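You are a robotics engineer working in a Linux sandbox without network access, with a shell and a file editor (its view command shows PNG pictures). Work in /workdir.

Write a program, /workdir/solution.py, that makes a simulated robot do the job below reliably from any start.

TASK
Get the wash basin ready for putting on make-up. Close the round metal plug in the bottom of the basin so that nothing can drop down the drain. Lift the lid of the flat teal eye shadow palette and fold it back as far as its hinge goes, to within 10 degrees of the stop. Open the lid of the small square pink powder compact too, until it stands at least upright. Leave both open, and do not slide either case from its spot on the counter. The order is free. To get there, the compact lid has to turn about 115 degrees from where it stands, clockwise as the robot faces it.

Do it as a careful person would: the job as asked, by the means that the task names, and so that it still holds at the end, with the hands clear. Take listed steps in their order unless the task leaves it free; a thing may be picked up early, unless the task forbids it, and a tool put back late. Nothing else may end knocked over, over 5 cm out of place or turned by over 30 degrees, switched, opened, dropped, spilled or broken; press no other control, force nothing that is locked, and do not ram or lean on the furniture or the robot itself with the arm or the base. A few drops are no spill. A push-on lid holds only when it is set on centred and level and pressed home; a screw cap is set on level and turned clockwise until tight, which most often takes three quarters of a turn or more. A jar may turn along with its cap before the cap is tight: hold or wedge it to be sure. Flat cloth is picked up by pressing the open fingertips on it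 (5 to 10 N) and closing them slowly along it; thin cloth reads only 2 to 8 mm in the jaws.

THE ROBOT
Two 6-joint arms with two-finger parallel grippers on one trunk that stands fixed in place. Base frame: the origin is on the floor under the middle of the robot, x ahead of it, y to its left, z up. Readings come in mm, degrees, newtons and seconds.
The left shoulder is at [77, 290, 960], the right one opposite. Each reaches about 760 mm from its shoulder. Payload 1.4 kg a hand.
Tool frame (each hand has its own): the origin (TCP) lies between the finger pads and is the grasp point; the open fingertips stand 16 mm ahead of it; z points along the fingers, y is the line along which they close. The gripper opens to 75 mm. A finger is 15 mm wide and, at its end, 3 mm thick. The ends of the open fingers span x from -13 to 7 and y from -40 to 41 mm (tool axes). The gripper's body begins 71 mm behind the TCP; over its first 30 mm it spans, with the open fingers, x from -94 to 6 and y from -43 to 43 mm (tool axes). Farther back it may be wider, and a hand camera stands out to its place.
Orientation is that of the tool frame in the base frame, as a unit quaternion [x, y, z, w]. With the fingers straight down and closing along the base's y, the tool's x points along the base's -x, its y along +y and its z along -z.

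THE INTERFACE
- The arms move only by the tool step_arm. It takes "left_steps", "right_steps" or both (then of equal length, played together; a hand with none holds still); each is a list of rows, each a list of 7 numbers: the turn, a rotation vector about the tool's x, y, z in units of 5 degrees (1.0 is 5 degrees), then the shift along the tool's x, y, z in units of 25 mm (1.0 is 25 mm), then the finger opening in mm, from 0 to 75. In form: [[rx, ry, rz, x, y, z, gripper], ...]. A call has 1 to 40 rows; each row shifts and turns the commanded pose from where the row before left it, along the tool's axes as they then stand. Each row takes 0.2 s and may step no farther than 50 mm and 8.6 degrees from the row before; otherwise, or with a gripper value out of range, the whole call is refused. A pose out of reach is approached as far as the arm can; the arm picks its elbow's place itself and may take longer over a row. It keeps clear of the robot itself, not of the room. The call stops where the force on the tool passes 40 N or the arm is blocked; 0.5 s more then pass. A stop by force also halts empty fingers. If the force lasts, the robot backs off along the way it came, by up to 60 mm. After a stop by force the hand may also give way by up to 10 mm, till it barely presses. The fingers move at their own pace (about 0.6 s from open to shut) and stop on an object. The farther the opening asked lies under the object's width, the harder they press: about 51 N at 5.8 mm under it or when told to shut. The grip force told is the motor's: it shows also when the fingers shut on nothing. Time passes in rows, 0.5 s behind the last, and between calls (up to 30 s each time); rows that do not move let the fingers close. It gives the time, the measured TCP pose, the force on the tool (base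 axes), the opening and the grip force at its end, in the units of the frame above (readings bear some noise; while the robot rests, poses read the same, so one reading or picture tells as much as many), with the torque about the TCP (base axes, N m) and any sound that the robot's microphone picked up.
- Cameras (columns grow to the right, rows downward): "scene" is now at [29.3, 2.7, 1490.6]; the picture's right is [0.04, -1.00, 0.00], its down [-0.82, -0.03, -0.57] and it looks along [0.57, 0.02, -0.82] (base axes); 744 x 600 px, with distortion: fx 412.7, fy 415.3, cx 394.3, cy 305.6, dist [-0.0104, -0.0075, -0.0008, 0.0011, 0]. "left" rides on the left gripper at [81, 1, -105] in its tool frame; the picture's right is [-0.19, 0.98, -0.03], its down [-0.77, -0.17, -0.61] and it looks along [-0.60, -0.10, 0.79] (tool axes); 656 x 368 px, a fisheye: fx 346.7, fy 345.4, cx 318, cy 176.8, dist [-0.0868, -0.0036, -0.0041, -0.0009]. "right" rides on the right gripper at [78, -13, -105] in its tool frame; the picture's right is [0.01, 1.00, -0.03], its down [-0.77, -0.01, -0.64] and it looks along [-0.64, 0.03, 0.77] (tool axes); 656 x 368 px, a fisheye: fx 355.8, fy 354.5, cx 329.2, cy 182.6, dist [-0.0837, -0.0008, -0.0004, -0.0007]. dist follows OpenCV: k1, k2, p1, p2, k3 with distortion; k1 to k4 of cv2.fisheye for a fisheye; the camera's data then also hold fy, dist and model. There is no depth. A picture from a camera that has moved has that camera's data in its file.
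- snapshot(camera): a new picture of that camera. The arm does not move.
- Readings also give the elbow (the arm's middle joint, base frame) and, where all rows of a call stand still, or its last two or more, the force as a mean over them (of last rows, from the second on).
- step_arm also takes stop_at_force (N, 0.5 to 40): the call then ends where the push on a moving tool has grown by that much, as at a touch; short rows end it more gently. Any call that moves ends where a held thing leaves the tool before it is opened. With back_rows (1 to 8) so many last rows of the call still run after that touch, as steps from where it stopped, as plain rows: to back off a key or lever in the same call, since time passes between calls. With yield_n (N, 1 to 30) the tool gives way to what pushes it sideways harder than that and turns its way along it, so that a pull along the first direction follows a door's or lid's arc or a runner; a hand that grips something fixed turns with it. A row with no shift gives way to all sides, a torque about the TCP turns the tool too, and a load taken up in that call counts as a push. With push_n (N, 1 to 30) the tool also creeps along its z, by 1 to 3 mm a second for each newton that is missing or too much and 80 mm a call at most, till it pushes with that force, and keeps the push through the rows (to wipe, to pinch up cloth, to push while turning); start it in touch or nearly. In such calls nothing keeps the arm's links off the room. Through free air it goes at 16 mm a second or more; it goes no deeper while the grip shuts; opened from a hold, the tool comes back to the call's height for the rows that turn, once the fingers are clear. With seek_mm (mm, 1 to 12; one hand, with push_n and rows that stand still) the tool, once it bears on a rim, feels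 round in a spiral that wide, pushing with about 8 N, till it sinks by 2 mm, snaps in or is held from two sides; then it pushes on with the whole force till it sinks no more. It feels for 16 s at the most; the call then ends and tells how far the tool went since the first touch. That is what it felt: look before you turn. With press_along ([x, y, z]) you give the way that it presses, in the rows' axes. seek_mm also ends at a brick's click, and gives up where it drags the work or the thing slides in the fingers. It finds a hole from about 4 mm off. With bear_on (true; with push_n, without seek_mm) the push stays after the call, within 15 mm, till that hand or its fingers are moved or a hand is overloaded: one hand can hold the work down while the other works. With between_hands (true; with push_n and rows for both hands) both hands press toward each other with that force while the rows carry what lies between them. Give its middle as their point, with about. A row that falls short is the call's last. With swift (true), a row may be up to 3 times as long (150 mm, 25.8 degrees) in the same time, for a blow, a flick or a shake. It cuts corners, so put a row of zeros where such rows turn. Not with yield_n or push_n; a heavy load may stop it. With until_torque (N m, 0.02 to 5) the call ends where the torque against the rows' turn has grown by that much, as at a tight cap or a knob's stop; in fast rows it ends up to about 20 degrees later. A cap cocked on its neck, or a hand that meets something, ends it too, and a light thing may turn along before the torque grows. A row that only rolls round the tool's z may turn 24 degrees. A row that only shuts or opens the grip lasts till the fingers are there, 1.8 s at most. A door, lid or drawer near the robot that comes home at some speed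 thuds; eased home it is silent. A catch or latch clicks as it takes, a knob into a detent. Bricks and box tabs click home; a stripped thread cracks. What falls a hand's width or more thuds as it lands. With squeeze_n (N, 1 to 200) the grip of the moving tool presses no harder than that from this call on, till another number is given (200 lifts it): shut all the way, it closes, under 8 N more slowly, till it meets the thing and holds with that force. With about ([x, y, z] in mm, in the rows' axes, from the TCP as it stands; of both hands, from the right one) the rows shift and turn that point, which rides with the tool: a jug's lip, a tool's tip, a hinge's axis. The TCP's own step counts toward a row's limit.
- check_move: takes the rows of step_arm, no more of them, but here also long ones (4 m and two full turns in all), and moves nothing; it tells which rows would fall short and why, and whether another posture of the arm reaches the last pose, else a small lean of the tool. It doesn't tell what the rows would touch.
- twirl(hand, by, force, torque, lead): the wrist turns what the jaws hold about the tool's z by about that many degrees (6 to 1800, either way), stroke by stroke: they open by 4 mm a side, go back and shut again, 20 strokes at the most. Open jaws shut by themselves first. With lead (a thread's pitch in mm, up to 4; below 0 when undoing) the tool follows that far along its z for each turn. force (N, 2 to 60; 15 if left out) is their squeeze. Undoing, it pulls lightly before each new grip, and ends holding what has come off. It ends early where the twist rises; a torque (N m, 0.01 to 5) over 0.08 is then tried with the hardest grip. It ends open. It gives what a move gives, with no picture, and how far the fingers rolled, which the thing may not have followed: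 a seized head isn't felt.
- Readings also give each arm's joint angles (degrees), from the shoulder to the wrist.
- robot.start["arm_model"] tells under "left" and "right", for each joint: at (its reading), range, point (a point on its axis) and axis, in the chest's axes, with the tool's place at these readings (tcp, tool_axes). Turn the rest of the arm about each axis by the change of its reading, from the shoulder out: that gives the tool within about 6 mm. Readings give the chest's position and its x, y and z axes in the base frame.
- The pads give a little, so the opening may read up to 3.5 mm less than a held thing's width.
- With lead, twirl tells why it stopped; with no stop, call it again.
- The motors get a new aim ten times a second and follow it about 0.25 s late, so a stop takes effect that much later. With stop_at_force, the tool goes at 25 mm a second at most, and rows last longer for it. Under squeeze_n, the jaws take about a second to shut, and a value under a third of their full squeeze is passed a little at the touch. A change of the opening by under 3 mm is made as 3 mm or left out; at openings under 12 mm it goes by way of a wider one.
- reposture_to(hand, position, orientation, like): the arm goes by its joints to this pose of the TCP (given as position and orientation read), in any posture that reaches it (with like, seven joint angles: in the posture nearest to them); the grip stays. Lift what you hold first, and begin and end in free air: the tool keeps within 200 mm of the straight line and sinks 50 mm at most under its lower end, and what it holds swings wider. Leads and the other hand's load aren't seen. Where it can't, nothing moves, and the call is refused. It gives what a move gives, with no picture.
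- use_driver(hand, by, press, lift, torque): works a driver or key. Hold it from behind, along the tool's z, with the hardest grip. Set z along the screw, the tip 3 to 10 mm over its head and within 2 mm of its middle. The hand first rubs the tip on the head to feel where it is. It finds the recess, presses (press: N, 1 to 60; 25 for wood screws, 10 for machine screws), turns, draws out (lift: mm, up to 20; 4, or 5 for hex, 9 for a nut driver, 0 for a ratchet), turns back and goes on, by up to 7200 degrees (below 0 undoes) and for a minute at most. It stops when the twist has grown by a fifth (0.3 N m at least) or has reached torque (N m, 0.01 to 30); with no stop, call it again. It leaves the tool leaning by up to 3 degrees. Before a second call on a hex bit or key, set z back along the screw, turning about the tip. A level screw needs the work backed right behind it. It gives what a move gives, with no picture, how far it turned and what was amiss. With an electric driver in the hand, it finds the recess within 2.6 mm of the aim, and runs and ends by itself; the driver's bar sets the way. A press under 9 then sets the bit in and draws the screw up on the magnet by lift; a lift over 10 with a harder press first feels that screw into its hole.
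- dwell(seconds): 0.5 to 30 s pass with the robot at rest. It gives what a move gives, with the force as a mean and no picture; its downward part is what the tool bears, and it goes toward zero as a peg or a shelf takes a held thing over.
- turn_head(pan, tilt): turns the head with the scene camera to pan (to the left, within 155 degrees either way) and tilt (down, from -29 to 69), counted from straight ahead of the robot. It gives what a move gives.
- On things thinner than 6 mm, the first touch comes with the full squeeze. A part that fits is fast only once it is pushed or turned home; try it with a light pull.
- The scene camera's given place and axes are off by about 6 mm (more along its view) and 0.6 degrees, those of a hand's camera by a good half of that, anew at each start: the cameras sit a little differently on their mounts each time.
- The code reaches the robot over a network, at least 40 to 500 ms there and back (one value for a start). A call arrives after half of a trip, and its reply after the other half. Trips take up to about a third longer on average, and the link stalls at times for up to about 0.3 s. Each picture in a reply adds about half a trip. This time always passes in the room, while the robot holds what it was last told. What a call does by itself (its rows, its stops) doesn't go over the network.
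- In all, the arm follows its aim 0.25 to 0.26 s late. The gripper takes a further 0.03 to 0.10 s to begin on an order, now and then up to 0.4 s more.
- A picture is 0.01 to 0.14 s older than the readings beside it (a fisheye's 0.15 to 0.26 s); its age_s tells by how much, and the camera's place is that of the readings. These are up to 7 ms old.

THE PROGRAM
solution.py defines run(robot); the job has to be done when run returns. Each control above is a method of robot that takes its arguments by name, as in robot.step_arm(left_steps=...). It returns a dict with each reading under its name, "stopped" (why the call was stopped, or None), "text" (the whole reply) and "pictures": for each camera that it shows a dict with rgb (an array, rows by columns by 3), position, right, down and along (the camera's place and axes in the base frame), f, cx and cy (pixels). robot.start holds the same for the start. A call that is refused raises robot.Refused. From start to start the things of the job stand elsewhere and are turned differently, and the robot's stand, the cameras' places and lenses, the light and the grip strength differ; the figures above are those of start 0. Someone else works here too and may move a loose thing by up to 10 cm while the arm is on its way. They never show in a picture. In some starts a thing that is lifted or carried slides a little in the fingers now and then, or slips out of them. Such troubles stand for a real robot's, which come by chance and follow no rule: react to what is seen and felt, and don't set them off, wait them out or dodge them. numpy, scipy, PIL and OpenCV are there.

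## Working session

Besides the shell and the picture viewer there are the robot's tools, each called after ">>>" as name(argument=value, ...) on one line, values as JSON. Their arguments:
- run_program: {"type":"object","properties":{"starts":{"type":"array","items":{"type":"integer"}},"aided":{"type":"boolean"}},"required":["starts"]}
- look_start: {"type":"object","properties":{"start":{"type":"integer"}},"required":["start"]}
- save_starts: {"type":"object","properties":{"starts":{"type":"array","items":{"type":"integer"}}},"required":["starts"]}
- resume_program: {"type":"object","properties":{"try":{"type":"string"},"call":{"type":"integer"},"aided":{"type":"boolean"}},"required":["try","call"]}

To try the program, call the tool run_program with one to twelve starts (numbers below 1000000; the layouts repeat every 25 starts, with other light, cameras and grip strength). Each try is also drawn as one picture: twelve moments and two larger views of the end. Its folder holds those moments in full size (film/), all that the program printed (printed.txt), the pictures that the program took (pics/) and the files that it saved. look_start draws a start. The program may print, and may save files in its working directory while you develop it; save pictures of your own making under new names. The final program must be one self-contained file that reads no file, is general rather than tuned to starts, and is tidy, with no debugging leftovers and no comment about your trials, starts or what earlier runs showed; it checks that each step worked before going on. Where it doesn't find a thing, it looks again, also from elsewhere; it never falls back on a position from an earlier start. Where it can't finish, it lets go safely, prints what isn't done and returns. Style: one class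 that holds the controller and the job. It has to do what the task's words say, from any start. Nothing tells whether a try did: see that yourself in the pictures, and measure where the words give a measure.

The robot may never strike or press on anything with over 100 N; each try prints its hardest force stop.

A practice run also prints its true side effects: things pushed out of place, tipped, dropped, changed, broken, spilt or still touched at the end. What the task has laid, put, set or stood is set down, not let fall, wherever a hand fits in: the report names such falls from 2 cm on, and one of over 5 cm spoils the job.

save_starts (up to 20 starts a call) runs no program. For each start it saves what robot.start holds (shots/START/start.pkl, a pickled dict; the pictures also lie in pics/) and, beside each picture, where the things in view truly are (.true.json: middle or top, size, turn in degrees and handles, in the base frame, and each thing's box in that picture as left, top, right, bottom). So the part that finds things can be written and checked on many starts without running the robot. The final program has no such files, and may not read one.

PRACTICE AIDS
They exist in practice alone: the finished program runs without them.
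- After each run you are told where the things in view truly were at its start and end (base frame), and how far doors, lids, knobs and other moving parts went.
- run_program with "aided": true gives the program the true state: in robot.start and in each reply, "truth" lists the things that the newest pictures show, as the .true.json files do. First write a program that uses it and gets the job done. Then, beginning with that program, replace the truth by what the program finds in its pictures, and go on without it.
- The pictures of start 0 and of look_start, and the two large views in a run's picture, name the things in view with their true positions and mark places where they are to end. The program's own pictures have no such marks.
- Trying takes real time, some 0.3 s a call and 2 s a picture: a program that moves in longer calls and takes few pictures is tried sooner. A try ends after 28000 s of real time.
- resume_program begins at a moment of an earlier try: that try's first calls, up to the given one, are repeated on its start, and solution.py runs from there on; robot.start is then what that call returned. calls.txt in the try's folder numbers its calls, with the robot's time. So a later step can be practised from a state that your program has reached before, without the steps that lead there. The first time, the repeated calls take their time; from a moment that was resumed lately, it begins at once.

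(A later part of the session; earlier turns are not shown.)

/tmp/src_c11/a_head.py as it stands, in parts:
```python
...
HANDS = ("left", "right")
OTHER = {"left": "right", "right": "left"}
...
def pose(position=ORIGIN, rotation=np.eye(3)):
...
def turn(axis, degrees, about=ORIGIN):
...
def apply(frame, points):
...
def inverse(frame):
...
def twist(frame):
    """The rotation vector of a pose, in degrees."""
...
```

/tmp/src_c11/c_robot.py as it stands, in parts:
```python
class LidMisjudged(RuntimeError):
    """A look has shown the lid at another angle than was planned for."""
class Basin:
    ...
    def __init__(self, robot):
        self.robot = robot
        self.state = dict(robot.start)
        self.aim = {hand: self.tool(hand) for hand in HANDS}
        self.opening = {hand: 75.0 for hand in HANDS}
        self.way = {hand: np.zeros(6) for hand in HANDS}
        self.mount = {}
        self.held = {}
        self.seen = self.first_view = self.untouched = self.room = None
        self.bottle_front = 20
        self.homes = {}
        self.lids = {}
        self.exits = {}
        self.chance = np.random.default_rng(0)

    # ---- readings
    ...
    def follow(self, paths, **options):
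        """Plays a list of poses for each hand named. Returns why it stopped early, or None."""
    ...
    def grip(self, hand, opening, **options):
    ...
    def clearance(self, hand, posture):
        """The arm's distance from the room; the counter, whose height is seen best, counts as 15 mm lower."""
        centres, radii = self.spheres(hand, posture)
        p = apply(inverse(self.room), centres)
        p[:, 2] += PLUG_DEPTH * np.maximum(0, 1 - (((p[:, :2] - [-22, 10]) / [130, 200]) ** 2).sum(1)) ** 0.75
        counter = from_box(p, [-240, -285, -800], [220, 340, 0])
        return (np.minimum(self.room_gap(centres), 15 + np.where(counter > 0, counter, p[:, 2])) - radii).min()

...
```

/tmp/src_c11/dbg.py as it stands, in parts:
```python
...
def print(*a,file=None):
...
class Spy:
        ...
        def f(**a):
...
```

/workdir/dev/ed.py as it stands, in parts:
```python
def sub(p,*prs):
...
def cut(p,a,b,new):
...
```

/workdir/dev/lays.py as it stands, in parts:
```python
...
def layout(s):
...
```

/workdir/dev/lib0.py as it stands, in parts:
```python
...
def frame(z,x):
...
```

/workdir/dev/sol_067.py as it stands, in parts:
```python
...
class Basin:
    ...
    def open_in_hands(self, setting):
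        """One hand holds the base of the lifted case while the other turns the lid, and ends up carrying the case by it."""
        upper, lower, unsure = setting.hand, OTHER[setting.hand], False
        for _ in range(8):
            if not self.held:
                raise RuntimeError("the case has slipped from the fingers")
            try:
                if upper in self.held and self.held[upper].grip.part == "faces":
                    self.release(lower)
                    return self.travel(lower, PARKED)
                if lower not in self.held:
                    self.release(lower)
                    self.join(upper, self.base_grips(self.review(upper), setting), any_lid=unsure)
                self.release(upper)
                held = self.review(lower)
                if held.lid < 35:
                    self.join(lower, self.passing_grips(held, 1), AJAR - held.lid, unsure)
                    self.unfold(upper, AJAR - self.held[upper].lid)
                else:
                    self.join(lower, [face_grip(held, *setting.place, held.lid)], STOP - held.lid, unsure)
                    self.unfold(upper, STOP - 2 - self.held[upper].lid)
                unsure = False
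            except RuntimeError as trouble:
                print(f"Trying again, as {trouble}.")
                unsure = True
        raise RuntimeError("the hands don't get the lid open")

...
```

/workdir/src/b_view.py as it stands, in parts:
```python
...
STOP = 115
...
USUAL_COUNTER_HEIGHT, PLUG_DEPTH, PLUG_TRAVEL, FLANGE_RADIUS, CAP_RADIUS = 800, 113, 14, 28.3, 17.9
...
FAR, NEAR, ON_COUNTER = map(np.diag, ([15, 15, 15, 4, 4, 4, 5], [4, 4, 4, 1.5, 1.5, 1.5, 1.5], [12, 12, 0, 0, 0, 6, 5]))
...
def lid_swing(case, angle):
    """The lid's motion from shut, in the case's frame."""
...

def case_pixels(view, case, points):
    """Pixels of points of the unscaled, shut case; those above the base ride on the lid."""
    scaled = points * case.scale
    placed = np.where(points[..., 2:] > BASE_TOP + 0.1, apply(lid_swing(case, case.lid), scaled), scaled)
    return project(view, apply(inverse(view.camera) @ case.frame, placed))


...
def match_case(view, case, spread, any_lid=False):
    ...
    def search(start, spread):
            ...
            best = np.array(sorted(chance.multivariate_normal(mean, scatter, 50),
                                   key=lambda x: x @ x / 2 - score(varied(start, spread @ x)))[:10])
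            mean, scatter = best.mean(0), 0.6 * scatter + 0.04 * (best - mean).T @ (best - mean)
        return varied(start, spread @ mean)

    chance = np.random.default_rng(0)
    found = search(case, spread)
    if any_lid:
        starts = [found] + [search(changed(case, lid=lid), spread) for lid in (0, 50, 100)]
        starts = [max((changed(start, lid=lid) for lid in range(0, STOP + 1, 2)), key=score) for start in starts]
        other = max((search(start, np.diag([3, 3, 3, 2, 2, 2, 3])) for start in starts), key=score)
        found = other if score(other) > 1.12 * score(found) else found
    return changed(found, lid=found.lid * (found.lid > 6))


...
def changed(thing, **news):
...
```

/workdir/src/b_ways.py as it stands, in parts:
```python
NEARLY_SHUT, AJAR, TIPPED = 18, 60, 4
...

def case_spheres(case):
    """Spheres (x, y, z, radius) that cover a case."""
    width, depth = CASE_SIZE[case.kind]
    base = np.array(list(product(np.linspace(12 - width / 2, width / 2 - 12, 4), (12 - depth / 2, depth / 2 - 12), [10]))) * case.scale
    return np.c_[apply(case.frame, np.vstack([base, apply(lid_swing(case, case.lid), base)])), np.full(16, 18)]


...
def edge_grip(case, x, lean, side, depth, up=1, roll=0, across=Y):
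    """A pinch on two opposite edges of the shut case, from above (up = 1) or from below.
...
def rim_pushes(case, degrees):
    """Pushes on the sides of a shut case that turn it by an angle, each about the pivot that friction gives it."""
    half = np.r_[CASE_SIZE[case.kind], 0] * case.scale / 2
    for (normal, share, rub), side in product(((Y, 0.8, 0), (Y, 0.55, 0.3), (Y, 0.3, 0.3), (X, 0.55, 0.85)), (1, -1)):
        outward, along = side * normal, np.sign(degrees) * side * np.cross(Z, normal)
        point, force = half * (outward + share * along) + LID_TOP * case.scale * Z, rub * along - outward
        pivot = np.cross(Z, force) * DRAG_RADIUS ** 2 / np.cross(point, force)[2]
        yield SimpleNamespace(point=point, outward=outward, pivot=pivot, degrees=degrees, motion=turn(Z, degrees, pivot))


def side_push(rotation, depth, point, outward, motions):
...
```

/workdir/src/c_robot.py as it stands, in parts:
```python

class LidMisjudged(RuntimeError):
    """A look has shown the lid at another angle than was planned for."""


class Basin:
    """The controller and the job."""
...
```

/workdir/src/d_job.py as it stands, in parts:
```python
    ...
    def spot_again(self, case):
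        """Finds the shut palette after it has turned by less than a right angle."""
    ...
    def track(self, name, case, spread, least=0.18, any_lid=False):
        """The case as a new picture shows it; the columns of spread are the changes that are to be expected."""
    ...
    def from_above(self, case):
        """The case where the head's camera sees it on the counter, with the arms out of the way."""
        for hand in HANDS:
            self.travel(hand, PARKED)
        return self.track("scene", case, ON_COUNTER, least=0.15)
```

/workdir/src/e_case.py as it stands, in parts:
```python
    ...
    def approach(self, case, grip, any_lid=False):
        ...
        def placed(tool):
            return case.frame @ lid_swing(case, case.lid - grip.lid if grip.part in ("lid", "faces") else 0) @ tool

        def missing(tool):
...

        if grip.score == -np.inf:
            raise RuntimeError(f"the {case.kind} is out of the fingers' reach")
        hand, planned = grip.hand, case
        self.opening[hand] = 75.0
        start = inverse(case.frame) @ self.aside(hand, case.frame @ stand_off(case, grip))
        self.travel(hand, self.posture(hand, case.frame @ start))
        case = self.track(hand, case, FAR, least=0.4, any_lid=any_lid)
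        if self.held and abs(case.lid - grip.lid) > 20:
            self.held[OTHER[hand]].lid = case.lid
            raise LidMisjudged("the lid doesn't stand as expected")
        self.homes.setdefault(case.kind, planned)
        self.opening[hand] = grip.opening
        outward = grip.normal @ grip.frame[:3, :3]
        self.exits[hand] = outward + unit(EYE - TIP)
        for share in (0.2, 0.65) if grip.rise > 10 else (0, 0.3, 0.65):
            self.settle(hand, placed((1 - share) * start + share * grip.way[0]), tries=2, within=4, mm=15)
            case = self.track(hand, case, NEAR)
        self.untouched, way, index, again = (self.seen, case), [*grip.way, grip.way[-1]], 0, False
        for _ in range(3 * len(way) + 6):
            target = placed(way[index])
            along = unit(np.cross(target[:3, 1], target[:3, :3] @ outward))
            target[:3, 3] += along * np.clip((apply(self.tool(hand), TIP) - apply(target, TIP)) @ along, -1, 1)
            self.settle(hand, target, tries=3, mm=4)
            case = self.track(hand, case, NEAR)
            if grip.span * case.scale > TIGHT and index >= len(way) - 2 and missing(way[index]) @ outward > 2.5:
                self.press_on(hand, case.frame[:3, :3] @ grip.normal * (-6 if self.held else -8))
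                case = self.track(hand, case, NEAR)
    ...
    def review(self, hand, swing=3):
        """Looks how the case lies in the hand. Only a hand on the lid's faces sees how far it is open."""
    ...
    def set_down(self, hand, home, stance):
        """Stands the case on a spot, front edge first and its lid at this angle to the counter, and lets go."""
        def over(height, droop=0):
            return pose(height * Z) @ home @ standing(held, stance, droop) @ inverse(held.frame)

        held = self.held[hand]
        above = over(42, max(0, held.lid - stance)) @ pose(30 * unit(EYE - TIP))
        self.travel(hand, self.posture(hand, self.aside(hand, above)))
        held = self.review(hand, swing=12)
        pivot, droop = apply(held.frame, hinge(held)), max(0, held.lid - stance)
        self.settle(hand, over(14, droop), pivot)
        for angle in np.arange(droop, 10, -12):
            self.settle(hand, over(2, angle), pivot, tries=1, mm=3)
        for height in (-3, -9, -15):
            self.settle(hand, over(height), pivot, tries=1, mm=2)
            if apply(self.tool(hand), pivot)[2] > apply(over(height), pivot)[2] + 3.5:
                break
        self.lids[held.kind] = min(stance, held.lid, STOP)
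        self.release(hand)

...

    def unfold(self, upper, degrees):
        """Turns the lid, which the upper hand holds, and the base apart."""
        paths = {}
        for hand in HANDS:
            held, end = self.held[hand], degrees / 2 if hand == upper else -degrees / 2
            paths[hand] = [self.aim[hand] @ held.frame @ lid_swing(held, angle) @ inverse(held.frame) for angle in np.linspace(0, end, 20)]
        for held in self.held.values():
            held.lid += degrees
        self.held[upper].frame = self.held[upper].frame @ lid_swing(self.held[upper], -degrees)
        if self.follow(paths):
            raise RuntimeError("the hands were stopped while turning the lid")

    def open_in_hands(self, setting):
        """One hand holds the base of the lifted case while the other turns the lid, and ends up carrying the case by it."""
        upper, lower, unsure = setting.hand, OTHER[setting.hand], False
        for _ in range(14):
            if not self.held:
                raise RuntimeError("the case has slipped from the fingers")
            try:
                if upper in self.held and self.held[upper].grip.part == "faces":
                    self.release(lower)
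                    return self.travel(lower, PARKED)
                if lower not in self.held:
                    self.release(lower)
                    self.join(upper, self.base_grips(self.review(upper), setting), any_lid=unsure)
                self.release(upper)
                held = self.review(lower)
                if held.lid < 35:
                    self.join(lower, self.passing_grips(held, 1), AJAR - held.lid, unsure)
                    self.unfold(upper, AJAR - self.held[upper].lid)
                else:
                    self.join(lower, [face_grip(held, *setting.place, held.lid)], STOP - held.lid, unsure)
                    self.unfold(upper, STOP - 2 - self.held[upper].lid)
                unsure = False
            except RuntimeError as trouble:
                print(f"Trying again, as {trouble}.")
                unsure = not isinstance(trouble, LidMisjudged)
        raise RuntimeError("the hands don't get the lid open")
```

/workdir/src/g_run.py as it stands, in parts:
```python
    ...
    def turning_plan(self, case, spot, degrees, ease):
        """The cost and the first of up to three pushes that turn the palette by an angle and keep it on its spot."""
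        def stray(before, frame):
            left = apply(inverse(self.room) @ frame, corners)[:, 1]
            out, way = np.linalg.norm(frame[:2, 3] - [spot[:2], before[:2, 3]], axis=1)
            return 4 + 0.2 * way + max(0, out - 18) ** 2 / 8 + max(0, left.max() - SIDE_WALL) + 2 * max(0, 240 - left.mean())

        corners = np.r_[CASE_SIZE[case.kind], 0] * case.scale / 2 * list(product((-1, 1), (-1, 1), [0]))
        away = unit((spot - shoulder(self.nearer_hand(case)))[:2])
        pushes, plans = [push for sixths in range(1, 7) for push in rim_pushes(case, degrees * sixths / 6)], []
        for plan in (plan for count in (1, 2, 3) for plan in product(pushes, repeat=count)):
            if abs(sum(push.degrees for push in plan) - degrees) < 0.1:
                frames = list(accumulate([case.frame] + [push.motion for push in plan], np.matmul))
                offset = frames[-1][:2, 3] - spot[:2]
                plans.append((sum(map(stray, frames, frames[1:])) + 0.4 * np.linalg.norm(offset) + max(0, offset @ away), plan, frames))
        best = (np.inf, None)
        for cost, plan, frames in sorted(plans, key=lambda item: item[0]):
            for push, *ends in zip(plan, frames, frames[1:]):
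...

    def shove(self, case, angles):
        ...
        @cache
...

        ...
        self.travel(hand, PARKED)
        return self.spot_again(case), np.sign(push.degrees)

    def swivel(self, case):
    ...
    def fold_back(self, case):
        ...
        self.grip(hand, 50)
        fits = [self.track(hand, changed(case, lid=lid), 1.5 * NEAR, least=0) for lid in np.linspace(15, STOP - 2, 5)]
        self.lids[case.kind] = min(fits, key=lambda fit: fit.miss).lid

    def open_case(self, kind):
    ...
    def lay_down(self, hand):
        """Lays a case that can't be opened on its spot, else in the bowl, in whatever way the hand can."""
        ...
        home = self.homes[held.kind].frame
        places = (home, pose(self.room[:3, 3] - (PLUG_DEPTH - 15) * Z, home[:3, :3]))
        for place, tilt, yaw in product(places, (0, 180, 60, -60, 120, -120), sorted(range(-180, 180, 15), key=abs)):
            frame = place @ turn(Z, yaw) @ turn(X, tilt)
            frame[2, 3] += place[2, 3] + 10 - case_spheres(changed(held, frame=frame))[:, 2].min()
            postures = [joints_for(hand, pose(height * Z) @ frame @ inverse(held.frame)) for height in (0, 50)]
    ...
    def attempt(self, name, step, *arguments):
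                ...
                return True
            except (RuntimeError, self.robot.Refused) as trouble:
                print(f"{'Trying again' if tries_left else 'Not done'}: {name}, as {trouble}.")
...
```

```bash
cd /workdir && dev/tr 078_start4 all | sed -n '/MARK palette/,$p' | cut -c1-90 | head -70; ls -d runs/*_start29 runs/*_start48 runs/*_start98 runs/*_start23
```

```text
MARK palette 151 248.7
154 l sup 0.62 k1.080 L0 [-33.9  48.4  89.6] y [50 22 18] 74.8 -0.0
AT [0. 0.] 0.0 true -0 off [0. 0. 0.] yaw 0
  PLAN 14 cost 12 [ 56. -38.] to [2. 4.] 7.0
AT [0. 0.] 0.0 true -0 off [0. 0. 0.] yaw 0
  PLAN -89 cost 39 [39. 38.] to [-11. -20.] -30.0
158 l sup 0.86 k1.080 L0 [-33.7  45.8 102.6] y [42 29 25] 74.8 -0.0
160 l sup 0.93 k1.080 L0 [-20.5   2.2  84.4] y [40 27 31] 0.0 -0.0
162 l sup 0.98 k1.080 L0 [ 24.9 -25.5  59.2] y [42 27 28] 0.0 -0.0
166 l sup 1.00 k1.080 L0 [ 57.3 -49.8  34.3] y [41 27 29] 0.0 -0.0
168 l sup 1.00 k1.080 L0 [ 57.7 -49.7  11.5] y [41 27 29] 0.0 -0.0
TAKE palette left [-60.2  -0.3  16.3] [ 86.6   0.  -50. ] score -1.0
180 l sup 0.70 k1.080 L0 [-129.4   10.4   60.4] y [-1 56 10] 75.0 -0.0
183 l sup 0.92 k1.080 L0 [-111.6   -9.2   62.9] y [ 0 56 11] 75.0 -0.0
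185 l sup 0.61 k1.080 L0 [-85.2  -8.4  51. ] y [-1 56 11] 75.0 -0.0
187 l sup 0.51 k1.080 L0 [-58.4  -4.1  41.5] y [-1 56 11] 75.0 -0.0
191 l sup 0.81 k1.080 L0 [-59.9  -4.8  27. ] y [ 0 56 11] 75.0 -0.0
195 l sup 0.79 k1.080 L0 [-62.4  -4.6  24.4] y [-1 56 11] 75.0 -0.0
199 l sup 0.78 k1.080 L0 [-63.3  -1.3  22.2] y [ 1 57  6] 75.0 -0.0
203 l sup 0.82 k1.080 L0 [-63.7  -1.5  22.4] y [ 0 57  5] 75.0 -0.0
207 l sup 0.82 k1.080 L0 [-63.9  -0.4  23.4] y [-2 57  4] 75.0 -0.0
211 l sup 0.88 k1.080 L0 [-67.4  -0.5  24.1] y [-2 57  2] 75.0 -0.0
215 l sup 0.77 k1.080 L0 [-63.5  -0.5  21. ] y [ 1 57  1] 75.0 -0.0
217 l sup 0.70 k1.080 L0 [-73.4  -3.1   4.6] y [ 2 57  0] 75.0 -0.0
221 l sup 0.83 k1.080 L0 [-76.5  -0.9   4.5] y [ 1 57 -1] 75.0 -0.0
224 l sup 0.83 k1.070 L0 [-73.6  -1.1   4.6] y [ 0 57 -1] 74.2 -0.0
MARK up226 226 384.3
SETTING (0, 15, -1) 119 24
228 l sup 0.82 k1.070 L0 [-69.1  -0.1   5. ] y [-1 57 -1] 74.2 0.0
230 l sup 0.87 k1.070 L0 [-71.3  -1.    5.4] y [-1 57 -1] 74.2 0.0
TAKE palette right [18.   0.   5.9] [55.9  0.  82.9] score 31.0
232 r sup 0.94 k1.070 L0 [ -3.  -22.2 -60.5] y [  5  56 -11] 74.8 0.0
234 r sup 0.97 k1.070 L0 [  9.   -6.6 -50.8] y [  0  56 -10] 74.8 0.0
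236 r sup 0.98 k1.070 L0 [ 15.9  -6.8 -34.9] y [  0  56 -11] 74.8 0.0
238 r sup 0.85 k1.070 L0 [ 18.   -5.  -20.1] y [  0  56 -11] 74.8 0.0
242 r sup 0.73 k1.070 L0 [16.3 -6.7 -0.5] y [  0  56 -10] 74.8 0.0
246 r sup 0.79 k1.070 L0 [16.5 -1.6 -0.7] y [  1  56 -10] 74.8 0.0
250 r sup 0.80 k1.070 L0 [19.8 -0.6 -2.4] y [ 1 57 -5] 74.8 -0.0
254 r sup 0.82 k1.070 L0 [19.5 -0.5 -2.5] y [ 1 57 -5] 74.8 -0.0
257 r sup 0.86 k1.070 L0 [ 18.9  -2.6 -16. ] y [  0  56 -11] 74.8 0.0
261 r sup 0.78 k1.070 L0 [20.7 -5.1 -3.4] y [  0  56 -11] 74.8 0.0
265 r sup 0.79 k1.070 L0 [16.9 -2.4 -0.9] y [  1  56 -11] 74.8 0.0
269 r sup 0.80 k1.070 L0 [19.9 -0.7 -1.5] y [ 1 57 -7] 74.8 -0.0
273 r sup 0.81 k1.070 L0 [18.5 -0.3 -0.4] y [ 0 57 -5] 75.0 -0.0
277 r sup 0.80 k1.070 L0 [17.4  0.   2.4] y [ 0 57 -2] 75.0 -0.0
281 r sup 0.79 k1.070 L0 [15.9  0.1  4.6] y [ 0 57  0] 74.8 -0.0
285 r sup 0.79 k1.070 L0 [15.6  0.1  4.8] y [ 0 57  0] 74.8 -0.0
288 r sup 0.78 k1.070 L0 [15.6  0.1  5.3] y [ 0 57  1] 74.8 0.0
291 r sup 0.77 k1.070 L0 [15.6  0.1  5.4] y [ 0 57  1] 74.2 -0.0
294 r sup 0.78 k1.070 L0 [15.7  0.1  5.3] y [ 0 57  1] 74.2 0.0
297 r sup 0.71 k1.070 L0 [15.4  0.2  4.6] y [ 0 57  2] 74.2 -0.0
TAKE palette left [-22.    0.   14.5] [ 55.9   0.  -82.9] score 27.0
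299 l sup 0.99 k1.070 L0 [-84.4 -12.3  77.1] y [-4 56 10] 75.0 -0.0
301 l sup 0.99 k1.070 L0 [-82.   -9.7  69.5] y [-1 56 10] 75.0 -0.0
303 l sup 0.99 k1.070 L0 [-48.1  -9.6  50.7] y [ 1 56 11] 75.0 -0.0
306 l sup 0.97 k1.070 L0 [-22.9  -6.1  40.5] y [ 0 56 11] 75.0 -0.0
309 l sup 0.93 k1.070 L0 [-23.8  -6.   22.4] y [ 0 56 11] 75.0 -0.0
313 l sup 0.90 k1.070 L0 [-22.   -1.2  22.5] y [-1 56 11] 75.0 -0.0
317 l sup 0.78 k1.070 L0 [-22.   -0.4  20.2] y [ 1 57  6] 75.0 -0.0
321 l sup 0.86 k1.070 L0 [-23.2   0.1  20. ] y [ 1 57  3] 75.0 -0.0
325 l sup 0.87 k1.070 L0 [-24.    0.5  18.7] y [-1 57  2] 75.0 -0.0
328 l sup 0.84 k1.070 L0 [-23.6   0.5  18.8] y [-3 57  1] 75.0 -0.0
332 l sup 0.73 k1.070 L0 [-23.6   0.4  17.3] y [-2 57  0] 75.0 -0.0
334 l sup 0.63 k1.070 L0 [-23.7   0.4  13.1] y [-2 57  1] 75.0 -0.0
337 l sup 0.63 k1.070 L0 [-23.6   0.4  13.2] y [-2 57  1] 74.2 0.0
341 r sup 0.65 k1.070 L60 [15.2  0.1  5.7] y [ 0 57  0] 74.2 69.2
344 r sup 0.67 k1.070 L60 [15.2  0.2  5. ] y [ 0 57  1] 74.2 69.1
TAKE palette left [  0.  -15.8  57.9] [ 25.9 -48.3 -83.7] score 22.0
346 l sup 0.54 k1.070 L69 [-76.6  19.8 122. ] y [ -4  49 -29] 75.0 69.0
349 l sup 0.77 k1.070 L69 [-82.5   2.4 123.2] y [ -1  54 -19] 40.0 69.0
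runs/027_start23
runs/028_start23
runs/030_start23
runs/044_start23
runs/061_start23
runs/071_start23
runs/075_start23
runs/079_start48ls: cannot access 'runs/*_start29': No such file or directory
ls: cannot access 'runs/*_start98': No such file or directory
```

```bash
cd /workdir && rm -rf /tmp/src_c12 && cp -r src /tmp/src_c12 && cat dev/ed.py && grep -c LidMisjudged src/*.py && python - <<'P'
exec(open('dev/ed.py').read())
sub('src/b_view.py','''def case_pixels(view''','''def with_lid(case, angle):
    """The case opened to another angle. The base stays where it is, unless a hand holds the lid."""
    by_lid = hasattr(case, "grip") and case.grip.part != "base"
    return changed(case, lid=angle, frame=case.frame @ lid_swing(case, (case.lid - angle) * by_lid))


def case_pixels(view''',
'search(changed(case, lid=lid), spread)','search(with_lid(case, lid), spread)',
'max((changed(start, lid=lid) for','max((with_lid(start, lid) for')
sub('src/c_robot.py','''class LidMisjudged(RuntimeError):
    """A look has shown the lid at another angle than was planned for."""


''','')
sub('src/d_job.py','ON_COUNTER, least=0.15)','ON_COUNTER, least=0.15, any_lid=True)')
sub('src/e_case.py','''            return case.frame @ lid_swing(case, case.lid - grip.lid if grip.part in ("lid", "faces") else 0) @ tool
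''','''            swing = case.lid * (case.lid > NEARLY_SHUT) - grip.lid if grip.part in ("lid", "faces") else 0
            return case.frame @ lid_swing(case, swing) @ tool
''',
'''        if self.held and abs(case.lid - grip.lid) > 20:
            self.held[OTHER[hand]].lid = case.lid
            raise LidMisjudged("the lid doesn't stand as expected")
''','''        self.held = {holder: with_lid(held, case.lid) for holder, held in self.held.items()}
        if self.held and abs(case.lid - grip.lid) > 20:
            raise RuntimeError("the lid doesn't stand as expected")
''')
cut('src/e_case.py','    def unfold(','    def open_in_hands(','''    def unfold(self, upper, angle):
        """Turns the lid, which the upper hand holds, and the base apart until they stand at this angle."""
        paths, half = {}, (angle - self.held[upper].lid) / 2
        for hand, held in self.held.items():
            swings = np.linspace(0, half if hand == upper else -half, 20)
            paths[hand] = [self.aim[hand] @ held.frame @ lid_swing(held, swing) @ inverse(held.frame) for swing in swings]
        if self.follow(paths):
            raise RuntimeError("the hands were stopped while turning the lid")
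        self.held = {hand: with_lid(held, angle) for hand, held in self.held.items()}

''')
sub('src/e_case.py','''                    self.unfold(upper, AJAR - self.held[upper].lid)
''','''                    self.unfold(upper, AJAR)
                    for squeeze in (6, 200):  # seats the base anew, so that no strain is left to shut the lid
                        self.grip(lower, 0, squeeze_n=squeeze)
''','self.unfold(upper, STOP - 2 - self.held[upper].lid)','self.unfold(upper, STOP - 2)',
'unsure = not isinstance(trouble, LidMisjudged)','unsure = True',
'range(3 * len(way) + 6)','range(len(way) + 13)')
sub('src/g_run.py','''        fits = [self.track(hand, changed(case, lid=lid), 1.5 * NEAR, least=0) for lid in np.linspace(15, STOP - 2, 5)]
        self.lids[case.kind] = min(fits, key=lambda fit: fit.miss).lid
''','''        self.lids[case.kind] = self.track(hand, with_lid(case, STOP - 2), 1.5 * NEAR, least=0, any_lid=True).lid
''')
P
diff -r /tmp/src_c12 src | head -120
```

```text
def sub(p,*prs):
    p='/workdir/'+p;s=open(p).read()
    for a,b in zip(prs[::2],prs[1::2]):
        assert a in s,(p,a);s=s.replace(a,b)
    open(p,'w').write(s)
def cut(p,a,b,new):
    p='/workdir/'+p;s=open(p).read();i=s.index(a);j=s.index(b,i+1) if b else len(s);open(p,'w').write(s[:i]+new+s[j:])
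src/a_head.py:0
src/b_view.py:0
src/b_ways.py:0
src/c_robot.py:1
src/d_job.py:0
src/dbg.py:0
src/e_case.py:2
src/f_plug.py:0
src/g_run.py:0
diff -r /tmp/src_c12/b_view.py src/b_view.py
57a58,63
> def with_lid(case, angle):
>     """The case opened to another angle. The base stays where it is, unless a hand holds the lid."""
>     by_lid = hasattr(case, "grip") and case.grip.part != "base"
>     return changed(case, lid=angle, frame=case.frame @ lid_swing(case, (case.lid - angle) * by_lid))
> 
> 
140,141c146,147
<         starts = [found] + [search(changed(case, lid=lid), spread) for lid in (0, 50, 100)]
<         starts = [max((changed(start, lid=lid) for lid in range(0, STOP + 1, 2)), key=score) for start in starts]
---
>         starts = [found] + [search(with_lid(case, lid), spread) for lid in (0, 50, 100)]
>         starts = [max((with_lid(start, lid) for lid in range(0, STOP + 1, 2)), key=score) for start in starts]
diff -r /tmp/src_c12/c_robot.py src/c_robot.py
3,6d2
< class LidMisjudged(RuntimeError):
<     """A look has shown the lid at another angle than was planned for."""
< 
< 
diff -r /tmp/src_c12/d_job.py src/d_job.py
93c93
<         return self.track("scene", case, ON_COUNTER, least=0.15)
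---
>         return self.track("scene", case, ON_COUNTER, least=0.15, any_lid=True)
diff -r /tmp/src_c12/e_case.py src/e_case.py
66c66,67
<             return case.frame @ lid_swing(case, case.lid - grip.lid if grip.part in ("lid", "faces") else 0) @ tool
---
>             swing = case.lid * (case.lid > NEARLY_SHUT) - grip.lid if grip.part in ("lid", "faces") else 0
>             return case.frame @ lid_swing(case, swing) @ tool
77a79
>         self.held = {holder: with_lid(held, case.lid) for holder, held in self.held.items()}
79,80c81
<             self.held[OTHER[hand]].lid = case.lid
<             raise LidMisjudged("the lid doesn't stand as expected")
---
>             raise RuntimeError("the lid doesn't stand as expected")
89c90
<         for _ in range(3 * len(way) + 6):
---
>         for _ in range(len(way) + 13):
239,247c240,245
<     def unfold(self, upper, degrees):
<         """Turns the lid, which the upper hand holds, and the base apart."""
<         paths = {}
<         for hand in HANDS:
<             held, end = self.held[hand], degrees / 2 if hand == upper else -degrees / 2
<             paths[hand] = [self.aim[hand] @ held.frame @ lid_swing(held, angle) @ inverse(held.frame) for angle in np.linspace(0, end, 20)]
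<         for held in self.held.values():
<             held.lid += degrees
<         self.held[upper].frame = self.held[upper].frame @ lid_swing(self.held[upper], -degrees)
---
>     def unfold(self, upper, angle):
>         """Turns the lid, which the upper hand holds, and the base apart until they stand at this angle."""
>         paths, half = {}, (angle - self.held[upper].lid) / 2
>         for hand, held in self.held.items():
>             swings = np.linspace(0, half if hand == upper else -half, 20)
>             paths[hand] = [self.aim[hand] @ held.frame @ lid_swing(held, swing) @ inverse(held.frame) for swing in swings]
249a248
>         self.held = {hand: with_lid(held, angle) for hand, held in self.held.items()}
268c267,269
<                     self.unfold(upper, AJAR - self.held[upper].lid)
---
>                     self.unfold(upper, AJAR)
>                     for squeeze in (6, 200):  # seats the base anew, so that no strain is left to shut the lid
>                         self.grip(lower, 0, squeeze_n=squeeze)
271c272
<                     self.unfold(upper, STOP - 2 - self.held[upper].lid)
---
>                     self.unfold(upper, STOP - 2)
275c276
<                 unsure = not isinstance(trouble, LidMisjudged)
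---
>                 unsure = True
diff -r /tmp/src_c12/g_run.py src/g_run.py
129,130c129
<         fits = [self.track(hand, changed(case, lid=lid), 1.5 * NEAR, least=0) for lid in np.linspace(15, STOP - 2, 5)]
<         self.lids[case.kind] = min(fits, key=lambda fit: fit.miss).lid
---
>         self.lids[case.kind] = self.track(hand, with_lid(case, STOP - 2), 1.5 * NEAR, least=0, any_lid=True).lid
```

```bash
cd /workdir && for d in runs/07[6-9]* runs/083*; do if grep -q PLAN $d/track.txt 2>/dev/null; then echo "== $d"; grep -E '^AT|PLAN|^TAKE palette left.*score' $d/track.txt | awk '!s[$0]++' | sed '/^TAKE/q' | cut -c1-80 | head -12; fi; done 2>/dev/null | head -150
```

```text
== runs/078_start11
AT [0. 0.] 0.0 true -0 off [0. 0. 0.] yaw 0
  PLAN 39 cost 17 [-62. -18.] to [  9. -10.] 20.0
  PLAN -54 cost 23 [34. 33.] to [ -3. -15.] -18.0
AT [12. -6.] 12.0 true -0 off [10. -7.  1.] yaw 13
  PLAN 29.0 cost 15 [61. 18.] to [-5.  4.] 41.0
TAKE palette left [-22.   -0.9  11.8] [ 74.3   9.3 -66.3] score -10.0
== runs/078_start18
AT [0. 0.] 0.0 true -0 off [0. 0. 0.] yaw 0
  PLAN 64 cost 47 [-69. -21.] to [ -9. -17.] 32.0
  PLAN -69 cost 51 [ 69. -21.] to [-6. 13.] -23.0
AT [-7.  4.] 20.0 true -0 off [-6.  3.  0.] yaw 19
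  PLAN 44 cost 22 [-69. -21.] to [ -9. -18.] 56.0
  PLAN -89 cost 73 [ 69. -21.] to [-19.  17.] -10.0
AT [  1. -11.] 35.0 true -0 off [  1. -10.   0.] yaw 34
  PLAN 29.0 cost 33 [-69. -20.] to [  0. -14.] 40.0
AT [  2. -12.] 35.0 true -0 off [  3. -12.   0.] yaw 34
  PLAN 29.0 cost 35 [-69. -20.] to [  2. -15.] 40.0
AT [  3. -13.] 36.0 true -0 off [  2. -14.   0.] yaw 35
  PLAN 29.0 cost 34 [-38.  37.] to [-11. -20.] 55.0
== runs/078_start3
AT [0. 0.] 0.0 true -0 off [0. 0. 0.] yaw 0
  PLAN 69 cost 94 [-36.  35.] to [19.  1.] 23.0
  PLAN -44 cost 31 [-20. -35.] to [-18.  -6.] -15.0
AT [-25.  -5.] -10.0 true -0 off [-26.  -5.   1.] yaw -10
  PLAN -34.0 cost 34 [20. 35.] to [-11.  -3.] -21.0
AT [-16.  -4.] -16.0 true -0 off [-18.  -4.   1.] yaw -16
  PLAN -29.0 cost 27 [19. 35.] to [-4. -3.] -25.0
AT [ 1. -6.] -27.0 true -0 off [-1. -5.  1.] yaw -27
  PLAN -19.0 cost 11 [-65.  19.] to [-2.  6.] -46.0
TAKE palette left [-22.    0.3  10.6] [ 58.8  -5.6 -80.7] score 12.0
== runs/078_start4
AT [0. 0.] 0.0 true -0 off [0. 0. 0.] yaw 0
  PLAN 14 cost 12 [ 56. -38.] to [2. 4.] 7.0
  PLAN -89 cost 39 [39. 38.] to [-11. -20.] -30.0
TAKE palette left [-60.2  -0.3  16.3] [ 86.6   0.  -50. ] score -1.0
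== runs/078_start5
AT [0. 0.] 0.0 true -0 off [0. 0. 0.] yaw 0
  PLAN 74 cost 52 [67. 20.] to [-11. -20.] 37.0
  PLAN -59 cost 42 [-67.  20.] to [-3.  5.] -10.0
AT [0. 3.] -1.0 true -0 off [0. 3. 0.] yaw -1
  PLAN -54.0 cost 50 [-67.  20.] to [-2.  8.] -10.0
AT [0. 6.] -3.0 true -0 off [-1.  6.  0.] yaw -3
  PLAN -54.0 cost 63 [-67.  20.] to [-2. 12.] -12.0
AT [-4. 10.] -7.0 true -0 off [-4. 10.  0.] yaw -7
  PLAN -49.0 cost 53 [-53. -36.] to [-14.  14.] -23.0
AT [-13.  15.] -17.0 true -0 off [-13.  15.   0.] yaw -17
  PLAN -39.0 cost 44 [20. 36.] to [11.  8.] -36.0
AT [11.  3.] -35.0 true -0 off [11.  3.  0.] yaw -35
== runs/079_start3
AT [0. 0.] 0.0 true -0 off [0. 0. 0.] yaw 0
  PLAN 94 cost 115 [-36.  35.] to [25.  4.] 31.0
  PLAN -44 cost 32 [-36. -35.] to [-17.  -5.] -22.0
AT [-28.  -1.] -19.0 true -0 off [-29.  -0.   1.] yaw -19
  PLAN -19.0 cost 39 [20. 35.] to [-3. -3.] -38.0
TAKE palette left [-22.    0.9  12.8] [ 64.3 -10.7 -75.9] score -4.0
== runs/079_start48
AT [0. 0.] 0.0 true -0 off [0. 0. 0.] yaw 0
  PLAN 49 cost 24 [-70. -21.] to [ 2. 14.] 25.0
  PLAN -59 cost 23 [-56. -38.] to [-19.  -1.] -30.0
AT [-25.   4.] -30.0 true -0 off [-25.   3.   0.] yaw -30
  PLAN -29.0 cost 15 [21. 38.] to [3. 0.] -54.0
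TAKE palette left [-22.    0.3  15.3] [ 69.5   0.  -71.9] score 11.0
== runs/079_start5
AT [0. 0.] 0.0 true -0 off [0. 0. 0.] yaw 0
  PLAN 74 cost 53 [67. 20.] to [-11. -20.] 37.0
  PLAN -59 cost 42 [-67.  20.] to [-3.  6.] -10.0
AT [-0.  4.] -2.0 true -0 off [-1.  4.  0.] yaw -2
  PLAN -54.0 cost 53 [-67.  20.] to [-3.  9.] -11.0
AT [-1.  7.] -4.0 true -0 off [-2.  7.  0.] yaw -4
  PLAN -54.0 cost 55 [-53. -36.] to [-18.  15.] -31.0
AT [-19.  16.] -25.0 true -0 off [-20.  16.   0.] yaw -25
  PLAN -34.0 cost 28 [20. 36.] to [1. 7.] -42.0
AT [3. 4.] -41.0 true -0 off [2. 5. 0.] yaw -41
  PLAN -14.0 cost 13 [-36. -36.] to [-6. 11.] -55.0
TAKE palette left [-36.    0.4  11.4] [ 86.6  -3.5 -49.9] score 8.0
== runs/083_start28
AT [0. 0.] 0.0 true -0 off [0. 0. 0.] yaw 0
  PLAN -44 cost 33 [-36. -35.] to [-17.  -5.] -22.0
AT [-28.  -2.] -18.0 true -0 off [-29.  -2.   1.] yaw -17
  PLAN -29.0 cost 50 [20. 35.] to [ 3. -4.] -42.0
  PLAN -29.0 cost 50 [20. 35.] to [ 2. -4.] -42.0
TAKE palette left [-22.    0.3  10.5] [ 58.8  -5.6 -80.7] score 5.0
== runs/083_start30
AT [0. 0.] 0.0 true -0 off [0. 0. 0.] yaw 0
  PLAN 64 cost 49 [66. 20.] to [-11. -17.] 32.0
  PLAN -59 cost 43 [-66.  20.] to [-5. 12.] -20.0
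AT [0. 4.] -2.0 true -0 off [0. 3. 0.] yaw -2
  PLAN -54.0 cost 49 [-66.  20.] to [-2.  9.] -11.0
  PLAN -54.0 cost 49 [-66.  19.] to [-2.  9.] -11.0
AT [0. 4.] -2.0 true -0 off [0. 4. 0.] yaw -2
AT [-0.  4.] -1.0 true -0 off [0. 4. 0.] yaw -2
  PLAN -54.0 cost 48 [-66.  20.] to [-4. 14.] -19.0
AT [-0.  5.] -2.0 true -0 off [-1.  4.  0.] yaw -2
  PLAN -54.0 cost 51 [-66.  20.] to [-3. 10.] -11.0
AT [-1.  5.] -1.0 true -0 off [-1.  5.  0.] yaw -1
== runs/083_start41
AT [0. 0.] 0.0 true -0 off [0. 0. 0.] yaw 0
  PLAN 14 cost 14 [-65. -19.] to [ 3. -9.] 14.0
AT [16. -6.] 4.0 true -0 off [16. -7. -1.] yaw 4
  PLAN 14.0 cost 44 [-65. -19.] to [ 20. -15.] 18.0
AT [ 29. -12.] 7.0 true -0 off [ 28. -14.  -1.] yaw 7
  PLAN 14.0 cost 97 [-52.  35.] to [ 25. -21.] 21.0
AT [ 29. -18.] 18.0 true -0 off [ 28. -20.   1.] yaw 19
TAKE palette left [-55.3  -0.4  13.9] [ 78.8   4.3 -61.4] score -64.0
== runs/083_start73
AT [0. 0.] 0.0 true -0 off [0. 0. 0.] yaw 0
  PLAN 54 cost 26 [-70. -21.] to [ 3. 16.] 27.0
  PLAN -59 cost 23 [-56. -38.] to [-19.  -1.] -30.0
AT [-25.   6.] -32.0 true -0 off [-24.   5.   0.] yaw -33
  PLAN -29.0 cost 14 [39. 38.] to [-4.  1.] -61.0
TAKE palette left [-36.    0.3  15.3] [ 69.5   0.  -71.9] score 7.0
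```

```bash
cd /workdir && python - <<'P'
exec(open('dev/ed.py').read())
sub('src/b_ways.py','''        yield SimpleNamespace(point=point, outward=outward, pivot=pivot, degrees=degrees, motion=turn(Z, degrees, pivot))
''','''        yield SimpleNamespace(point=point, outward=outward, pivot=pivot, degrees=degrees,
                              motion=turn(Z, degrees, pivot), cost=4 + 15 * rub ** 2)
''')
sub('src/g_run.py','return 4 + 0.2 * way + max','return 0.2 * way + max',
'''        for plan in (plan for count''','''        for push, point in product(pushes, self.slipped):
            push.cost += 30 * (np.linalg.norm(push.point - point) < 8)
        for plan in (plan for count''',
'''                plans.append((sum(map(stray, frames, frames[1:])) + 0.4 * np.linalg.norm(offset) + max(0, offset @ away), plan, frames))
''','''                cost = sum(map(stray, frames, frames[1:])) + sum(push.cost for push in plan)
                plans.append((cost + 0.4 * np.linalg.norm(offset) + max(0, offset @ away), plan, frames))
''',
'''        return self.spot_again(case), np.sign(push.degrees)
''','''        turned = self.spot_again(case)
        if twist(inverse(case.frame) @ turned.frame)[2] / push.degrees < 0.4:
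            self.slipped.append(push.point)
        return turned, np.sign(push.degrees)
''')
sub('src/c_robot.py','''        self.exits = {}
''','''        self.exits = {}
        self.slipped = []
''')
P
cat dev/o16.py; dev/tr 083_start41 | tail -8;  dev/tr 083_start42 | cut -c1-140 | head -60
```

```text
exec(open('/workdir/dev/lays.py').read())
for s in map(int,sys.argv[1:]) if sys.argv[1:] else range(25):
    b,cs=layout(s);b.held={};o=''
    for c in cs:
        l,g=max(([b.best_grip(c.frame,b.lifting_grips(c),[h]) if c.kind=='compact' else SimpleNamespace(score=0),b.best_grip(c.frame,b.setting_grips(c),[h])] for h in HANDS),key=lambda p:p[0].score+p[1].score)
        p=b.best_grip(c.frame,b.folding_grips(changed(c,lid=min(g.lid,85))))
        if g.lid>100: o+=' | %s set %4.0f %3d'%(g.hand[0],g.score,g.lid);continue
        o+=' | %s set %4.0f %3d spread %4.0f %s'%(g.hand[0],g.score,g.lid,p.score,p.score>-999 and '%s %s %s'%(p.hand[0],apply(p.frame,TIP)[:2].round(),(p.frame[:3,2]*100).round()))
    print('%2d'%s,o,flush=True)
Trying again, as the left hand has missed the palette.
Trying again, as the left hand has missed the palette.
Trying again: opening the palette, as there is no place to lay the palette down.
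Trying again: opening the palette, as there is no place to lay the palette down.
Not done: opening the palette, as there is no place to lay the palette down.
Trying again: putting the shut palette straight, as there is no place to lay the palette down.
Trying again: putting the shut palette straight, as there is no place to lay the palette down.
Not done: putting the shut palette straight, as there is no place to lay the palette down.
== runs/083_start42 648 1045.3 s step_arm
ROOM [ 8.2 24.2 -2. ] 0.8
PRESS left 7 aim [490.2 390.  694.3] level 695
DROP 15.5
SETTING (0, 65, -1) 119 18
113 TEXT stopped in row 4 (left hand): the held thing left the tool; the commanded pose is now the measured one
Trying again, as the compact has slipped from a hand.
154 TEXT left hand out of reach, approached as far as the arm can: row 6 (row 6: the arm would meet the other arm; short by 3.0 mm and 1.0 d
Trying again, as the left arm is in something's way.
223 TEXT left hand out of reach, approached as far as the arm can: row 8 (row 8: the arm would meet the other arm; short by 8.0 mm and 1.0 d
Trying again, as the left arm is in something's way.
260 TEXT left hand out of reach, approached as far as the arm can: row 8 (row 8: the arm would meet the other arm; short by 4.0 mm and 1.0 d
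Trying again, as the left arm is in something's way.
330 TEXT left hand out of reach, approached as far as the arm can: row 9 (row 9: the arm would meet the other arm; short by 4.0 mm and 1.0 d
Trying again, as the left arm is in something's way.
334 TEXT heard: thud, thud
334 TEXT stopped in row 11 (right hand): the held thing left the tool; the commanded pose is now the measured one
Trying again, as the compact has slipped from a hand.
Trying again: opening the compact, as the case has slipped from the fingers.
Trying again: opening the compact, as the compact is nowhere to be seen.
Not done: opening the compact, as the compact is nowhere to be seen.
SETTING (0, 30, -1) 119 22
Trying again, as the left hand has missed the palette.
551 TEXT stopped in row 20 (left hand): the held thing left the tool; the commanded pose is now the measured one
Trying again, as the palette has slipped from a hand.
Trying again, as the lid doesn't stand as expected.
DOWN palette 119
SEEN palette lid 114 [7. 9.] -1.0 true 115 off [5. 6. 0.] yaw -0
```

```bash
cd /workdir && cat dev/lays.py; cat > dev/o17.py <<'P'
exec(open('/workdir/dev/lays.py').read())
import time
for s in (0,3,5,9,16,21,23):
    b,cs=layout(s);o=''
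    for c in cs:
        b.homes={c.kind:c};o+=' | '+c.kind[0]
        for h in HANDS:
            for g in [edge_grip(c,x,l,sd,8,-1) for x,l,sd in ((18,34,1),(18,34,-1),(-18,17,1))]:
                b.held={h:changed(c,frame=inverse(g.frame),grip=g,lid=15)}
                b.set_down=lambda h,f,l:'%d/%d'%(np.linalg.norm(f[:2,3]-c.frame[:2,3]),np.degrees(np.arccos(np.clip(f[2,2],-1,1))))
                try: o+=' '+h[0]+b.lay_down(h)
                except RuntimeError: o+=' '+h[0]+'---'
    print(s,o,flush=True)
P
time python dev/o17.py
```

```text
exec(open('/workdir/dev/vw.py').read())
sys.path.insert(0,'/workdir/dev');import geo
np.set_printoptions(precision=1)
def layout(s):
    o,u,v,T=geo.world(s);b=Basin.__new__(Basin);b.room=pose(o+97*Z,np.column_stack([u,v,Z]));tr={}
    for t in T:
        n=t['name']
        if n=='compact lid': n='plid' if np.linalg.norm(np.subtract(t['handles'][0],t['pivot']))>65 else 'clid'
        tr[n]=t
    if dirs('044_start%d'%s): tr.update(views(dirs('044_start%d'%s)[0])[-1].truth)
    cs=[true_case(SimpleNamespace(truth=tr),k) for k in('palette','compact')]
    b.bottle_front=max(20,apply(inverse(b.room),cs[1].frame[:3,3])[0]+55)
    return b,cs
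0  | p l0/119 l0/119 l0/119 r264/180 r--- r--- | c l0/180 l0/180 l0/180 r0/180 r0/180 r0/180
3  | p l0/119 l0/119 l0/119 r--- r--- r--- | c l0/119 l0/119 l0/119 r0/180 r0/180 r0/180
5  | p l0/119 l0/119 l0/119 r--- r--- r--- | c l0/180 l0/180 l0/180 r0/180 r0/180 r0/180
9  | p l0/119 l0/119 l0/119 r--- r--- r--- | c l0/180 l0/180 l0/180 r0/180 r0/180 r0/180
16  | p l0/119 l0/119 l0/119 r278/180 r--- r--- | c l0/180 l0/180 l0/180 r0/180 r0/180 r0/180
21  | p l0/180 l0/180 l0/180 r--- r--- r--- | c l0/180 l0/180 l0/180 r0/180 r0/180 r0/180
23  | p l0/119 l0/180 l0/119 r--- r254/119 r--- | c l--- l--- l--- r0/119 r0/119 r0/119
real	0m2.230s
user	0m2.269s
sys	0m0.076s
```

```bash
cd /workdir && python - <<'P'
exec(open('dev/ed.py').read())
sub('src/c_robot.py','''        p[:, 2] += PLUG_DEPTH * np.maximum(0, 1 - (((p[:, :2] - [-22, 10]) / [130, 200]) ** 2).sum(1)) ** 0.75
''','''        p[:, 2] += bowl_depth(p[:, :2])
''')
sub('src/b_ways.py','''def case_spheres(''','''def bowl_depth(places):
    """How far the bowl lies below the counter at places that are counted from the plug."""
    return PLUG_DEPTH * np.maximum(0, 1 - ((np.subtract(places, [-22, 10]) / [130, 200]) ** 2).sum(-1)) ** 0.75


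def case_spheres(''')
sub('src/g_run.py','''        places = (home, pose(self.room[:3, 3] - (PLUG_DEPTH - 15) * Z, home[:3, :3]))
''','''        bowl = [apply(self.room, [-22, y, 15 - bowl_depth([-22, y])]) for y in (0, -70, -110, -140)]
        places = [home] + [pose(point, home[:3, :3]) for point in bowl]
''')
P
python dev/o17.py
```

```text
0  | p l0/119 l0/119 l0/119 r258/180 r258/180 r258/180 | c l0/180 l0/180 l0/180 r0/180 r0/180 r0/180
3  | p l0/119 l0/119 l0/119 r385/119 r--- r385/119 | c l0/119 l0/119 l0/119 r0/180 r0/180 r0/180
5  | p l0/119 l0/119 l0/119 r--- r267/180 r376/180 | c l0/180 l0/180 l0/180 r0/180 r0/180 r0/180
9  | p l0/119 l0/119 l0/119 r--- r311/180 r410/180 | c l0/180 l0/180 l0/180 r0/180 r0/180 r0/180
16  | p l0/119 l0/119 l0/119 r277/180 r277/180 r277/180 | c l0/180 l0/180 l0/180 r0/180 r0/180 r0/180
21  | p l0/180 l0/180 l0/180 r--- r--- r--- | c l0/180 l0/180 l0/180 r0/180 r0/180 r0/180
23  | p l0/119 l0/180 l0/119 r--- r--- r356/119 | c l180/119 l--- l180/119 r0/119 r0/119 r0/119
```

```bash
cd /workdir && python - <<'P'
exec(open('dev/ed.py').read())
sub('src/g_run.py','''        for place, tilt, yaw in product(places, (0, 180, 60, -60, 120, -120), sorted(range(-180, 180, 15), key=abs)):
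            frame = place @ turn(Z, yaw) @ turn(X, tilt)
''','''        yaws = sorted(range(-180, 180, 15), key=abs)
        for dip, place, tilt, yaw in product((0, 45, -45), places, (0, 180, 60, -60, 120, -120), yaws):
            frame = place @ turn(Z, yaw) @ turn(Y, dip) @ turn(X, tilt)
''')
sub('src/e_case.py','held = self.review(hand, swing=12)','held = self.review(hand, swing=12 + (STOP - held.lid) / 3)')
sub('src/g_run.py','except (RuntimeError, self.robot.Refused) as trouble:','except Exception as trouble:')
P
python dev/o17.py; src/mk j6
```

```text
0  | p l0/119 l0/119 l0/119 r258/180 r258/180 r258/180 | c l0/180 l0/180 l0/180 r0/180 r0/180 r0/180
3  | p l0/119 l0/119 l0/119 r385/119 r276/110 r385/119 | c l0/119 l0/119 l0/119 r0/180 r0/180 r0/180
5  | p l0/119 l0/119 l0/119 r267/110 r267/180 r376/180 | c l0/180 l0/180 l0/180 r0/180 r0/180 r0/180
9  | p l0/119 l0/119 l0/119 r311/110 r311/180 r410/180 | c l0/180 l0/180 l0/180 r0/180 r0/180 r0/180
16  | p l0/119 l0/119 l0/119 r277/180 r277/180 r277/180 | c l0/180 l0/180 l0/180 r0/180 r0/180 r0/180
21  | p l0/180 l0/180 l0/180 r--- r--- r371/110 | c l0/180 l0/180 l0/180 r0/180 r0/180 r0/180
23  | p l0/119 l0/180 l0/119 r317/110 r248/110 r356/119 | c l180/119 l180/110 l180/119 r0/119 r0/119 r0/119
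undefined: set() unused: {'time'}
```

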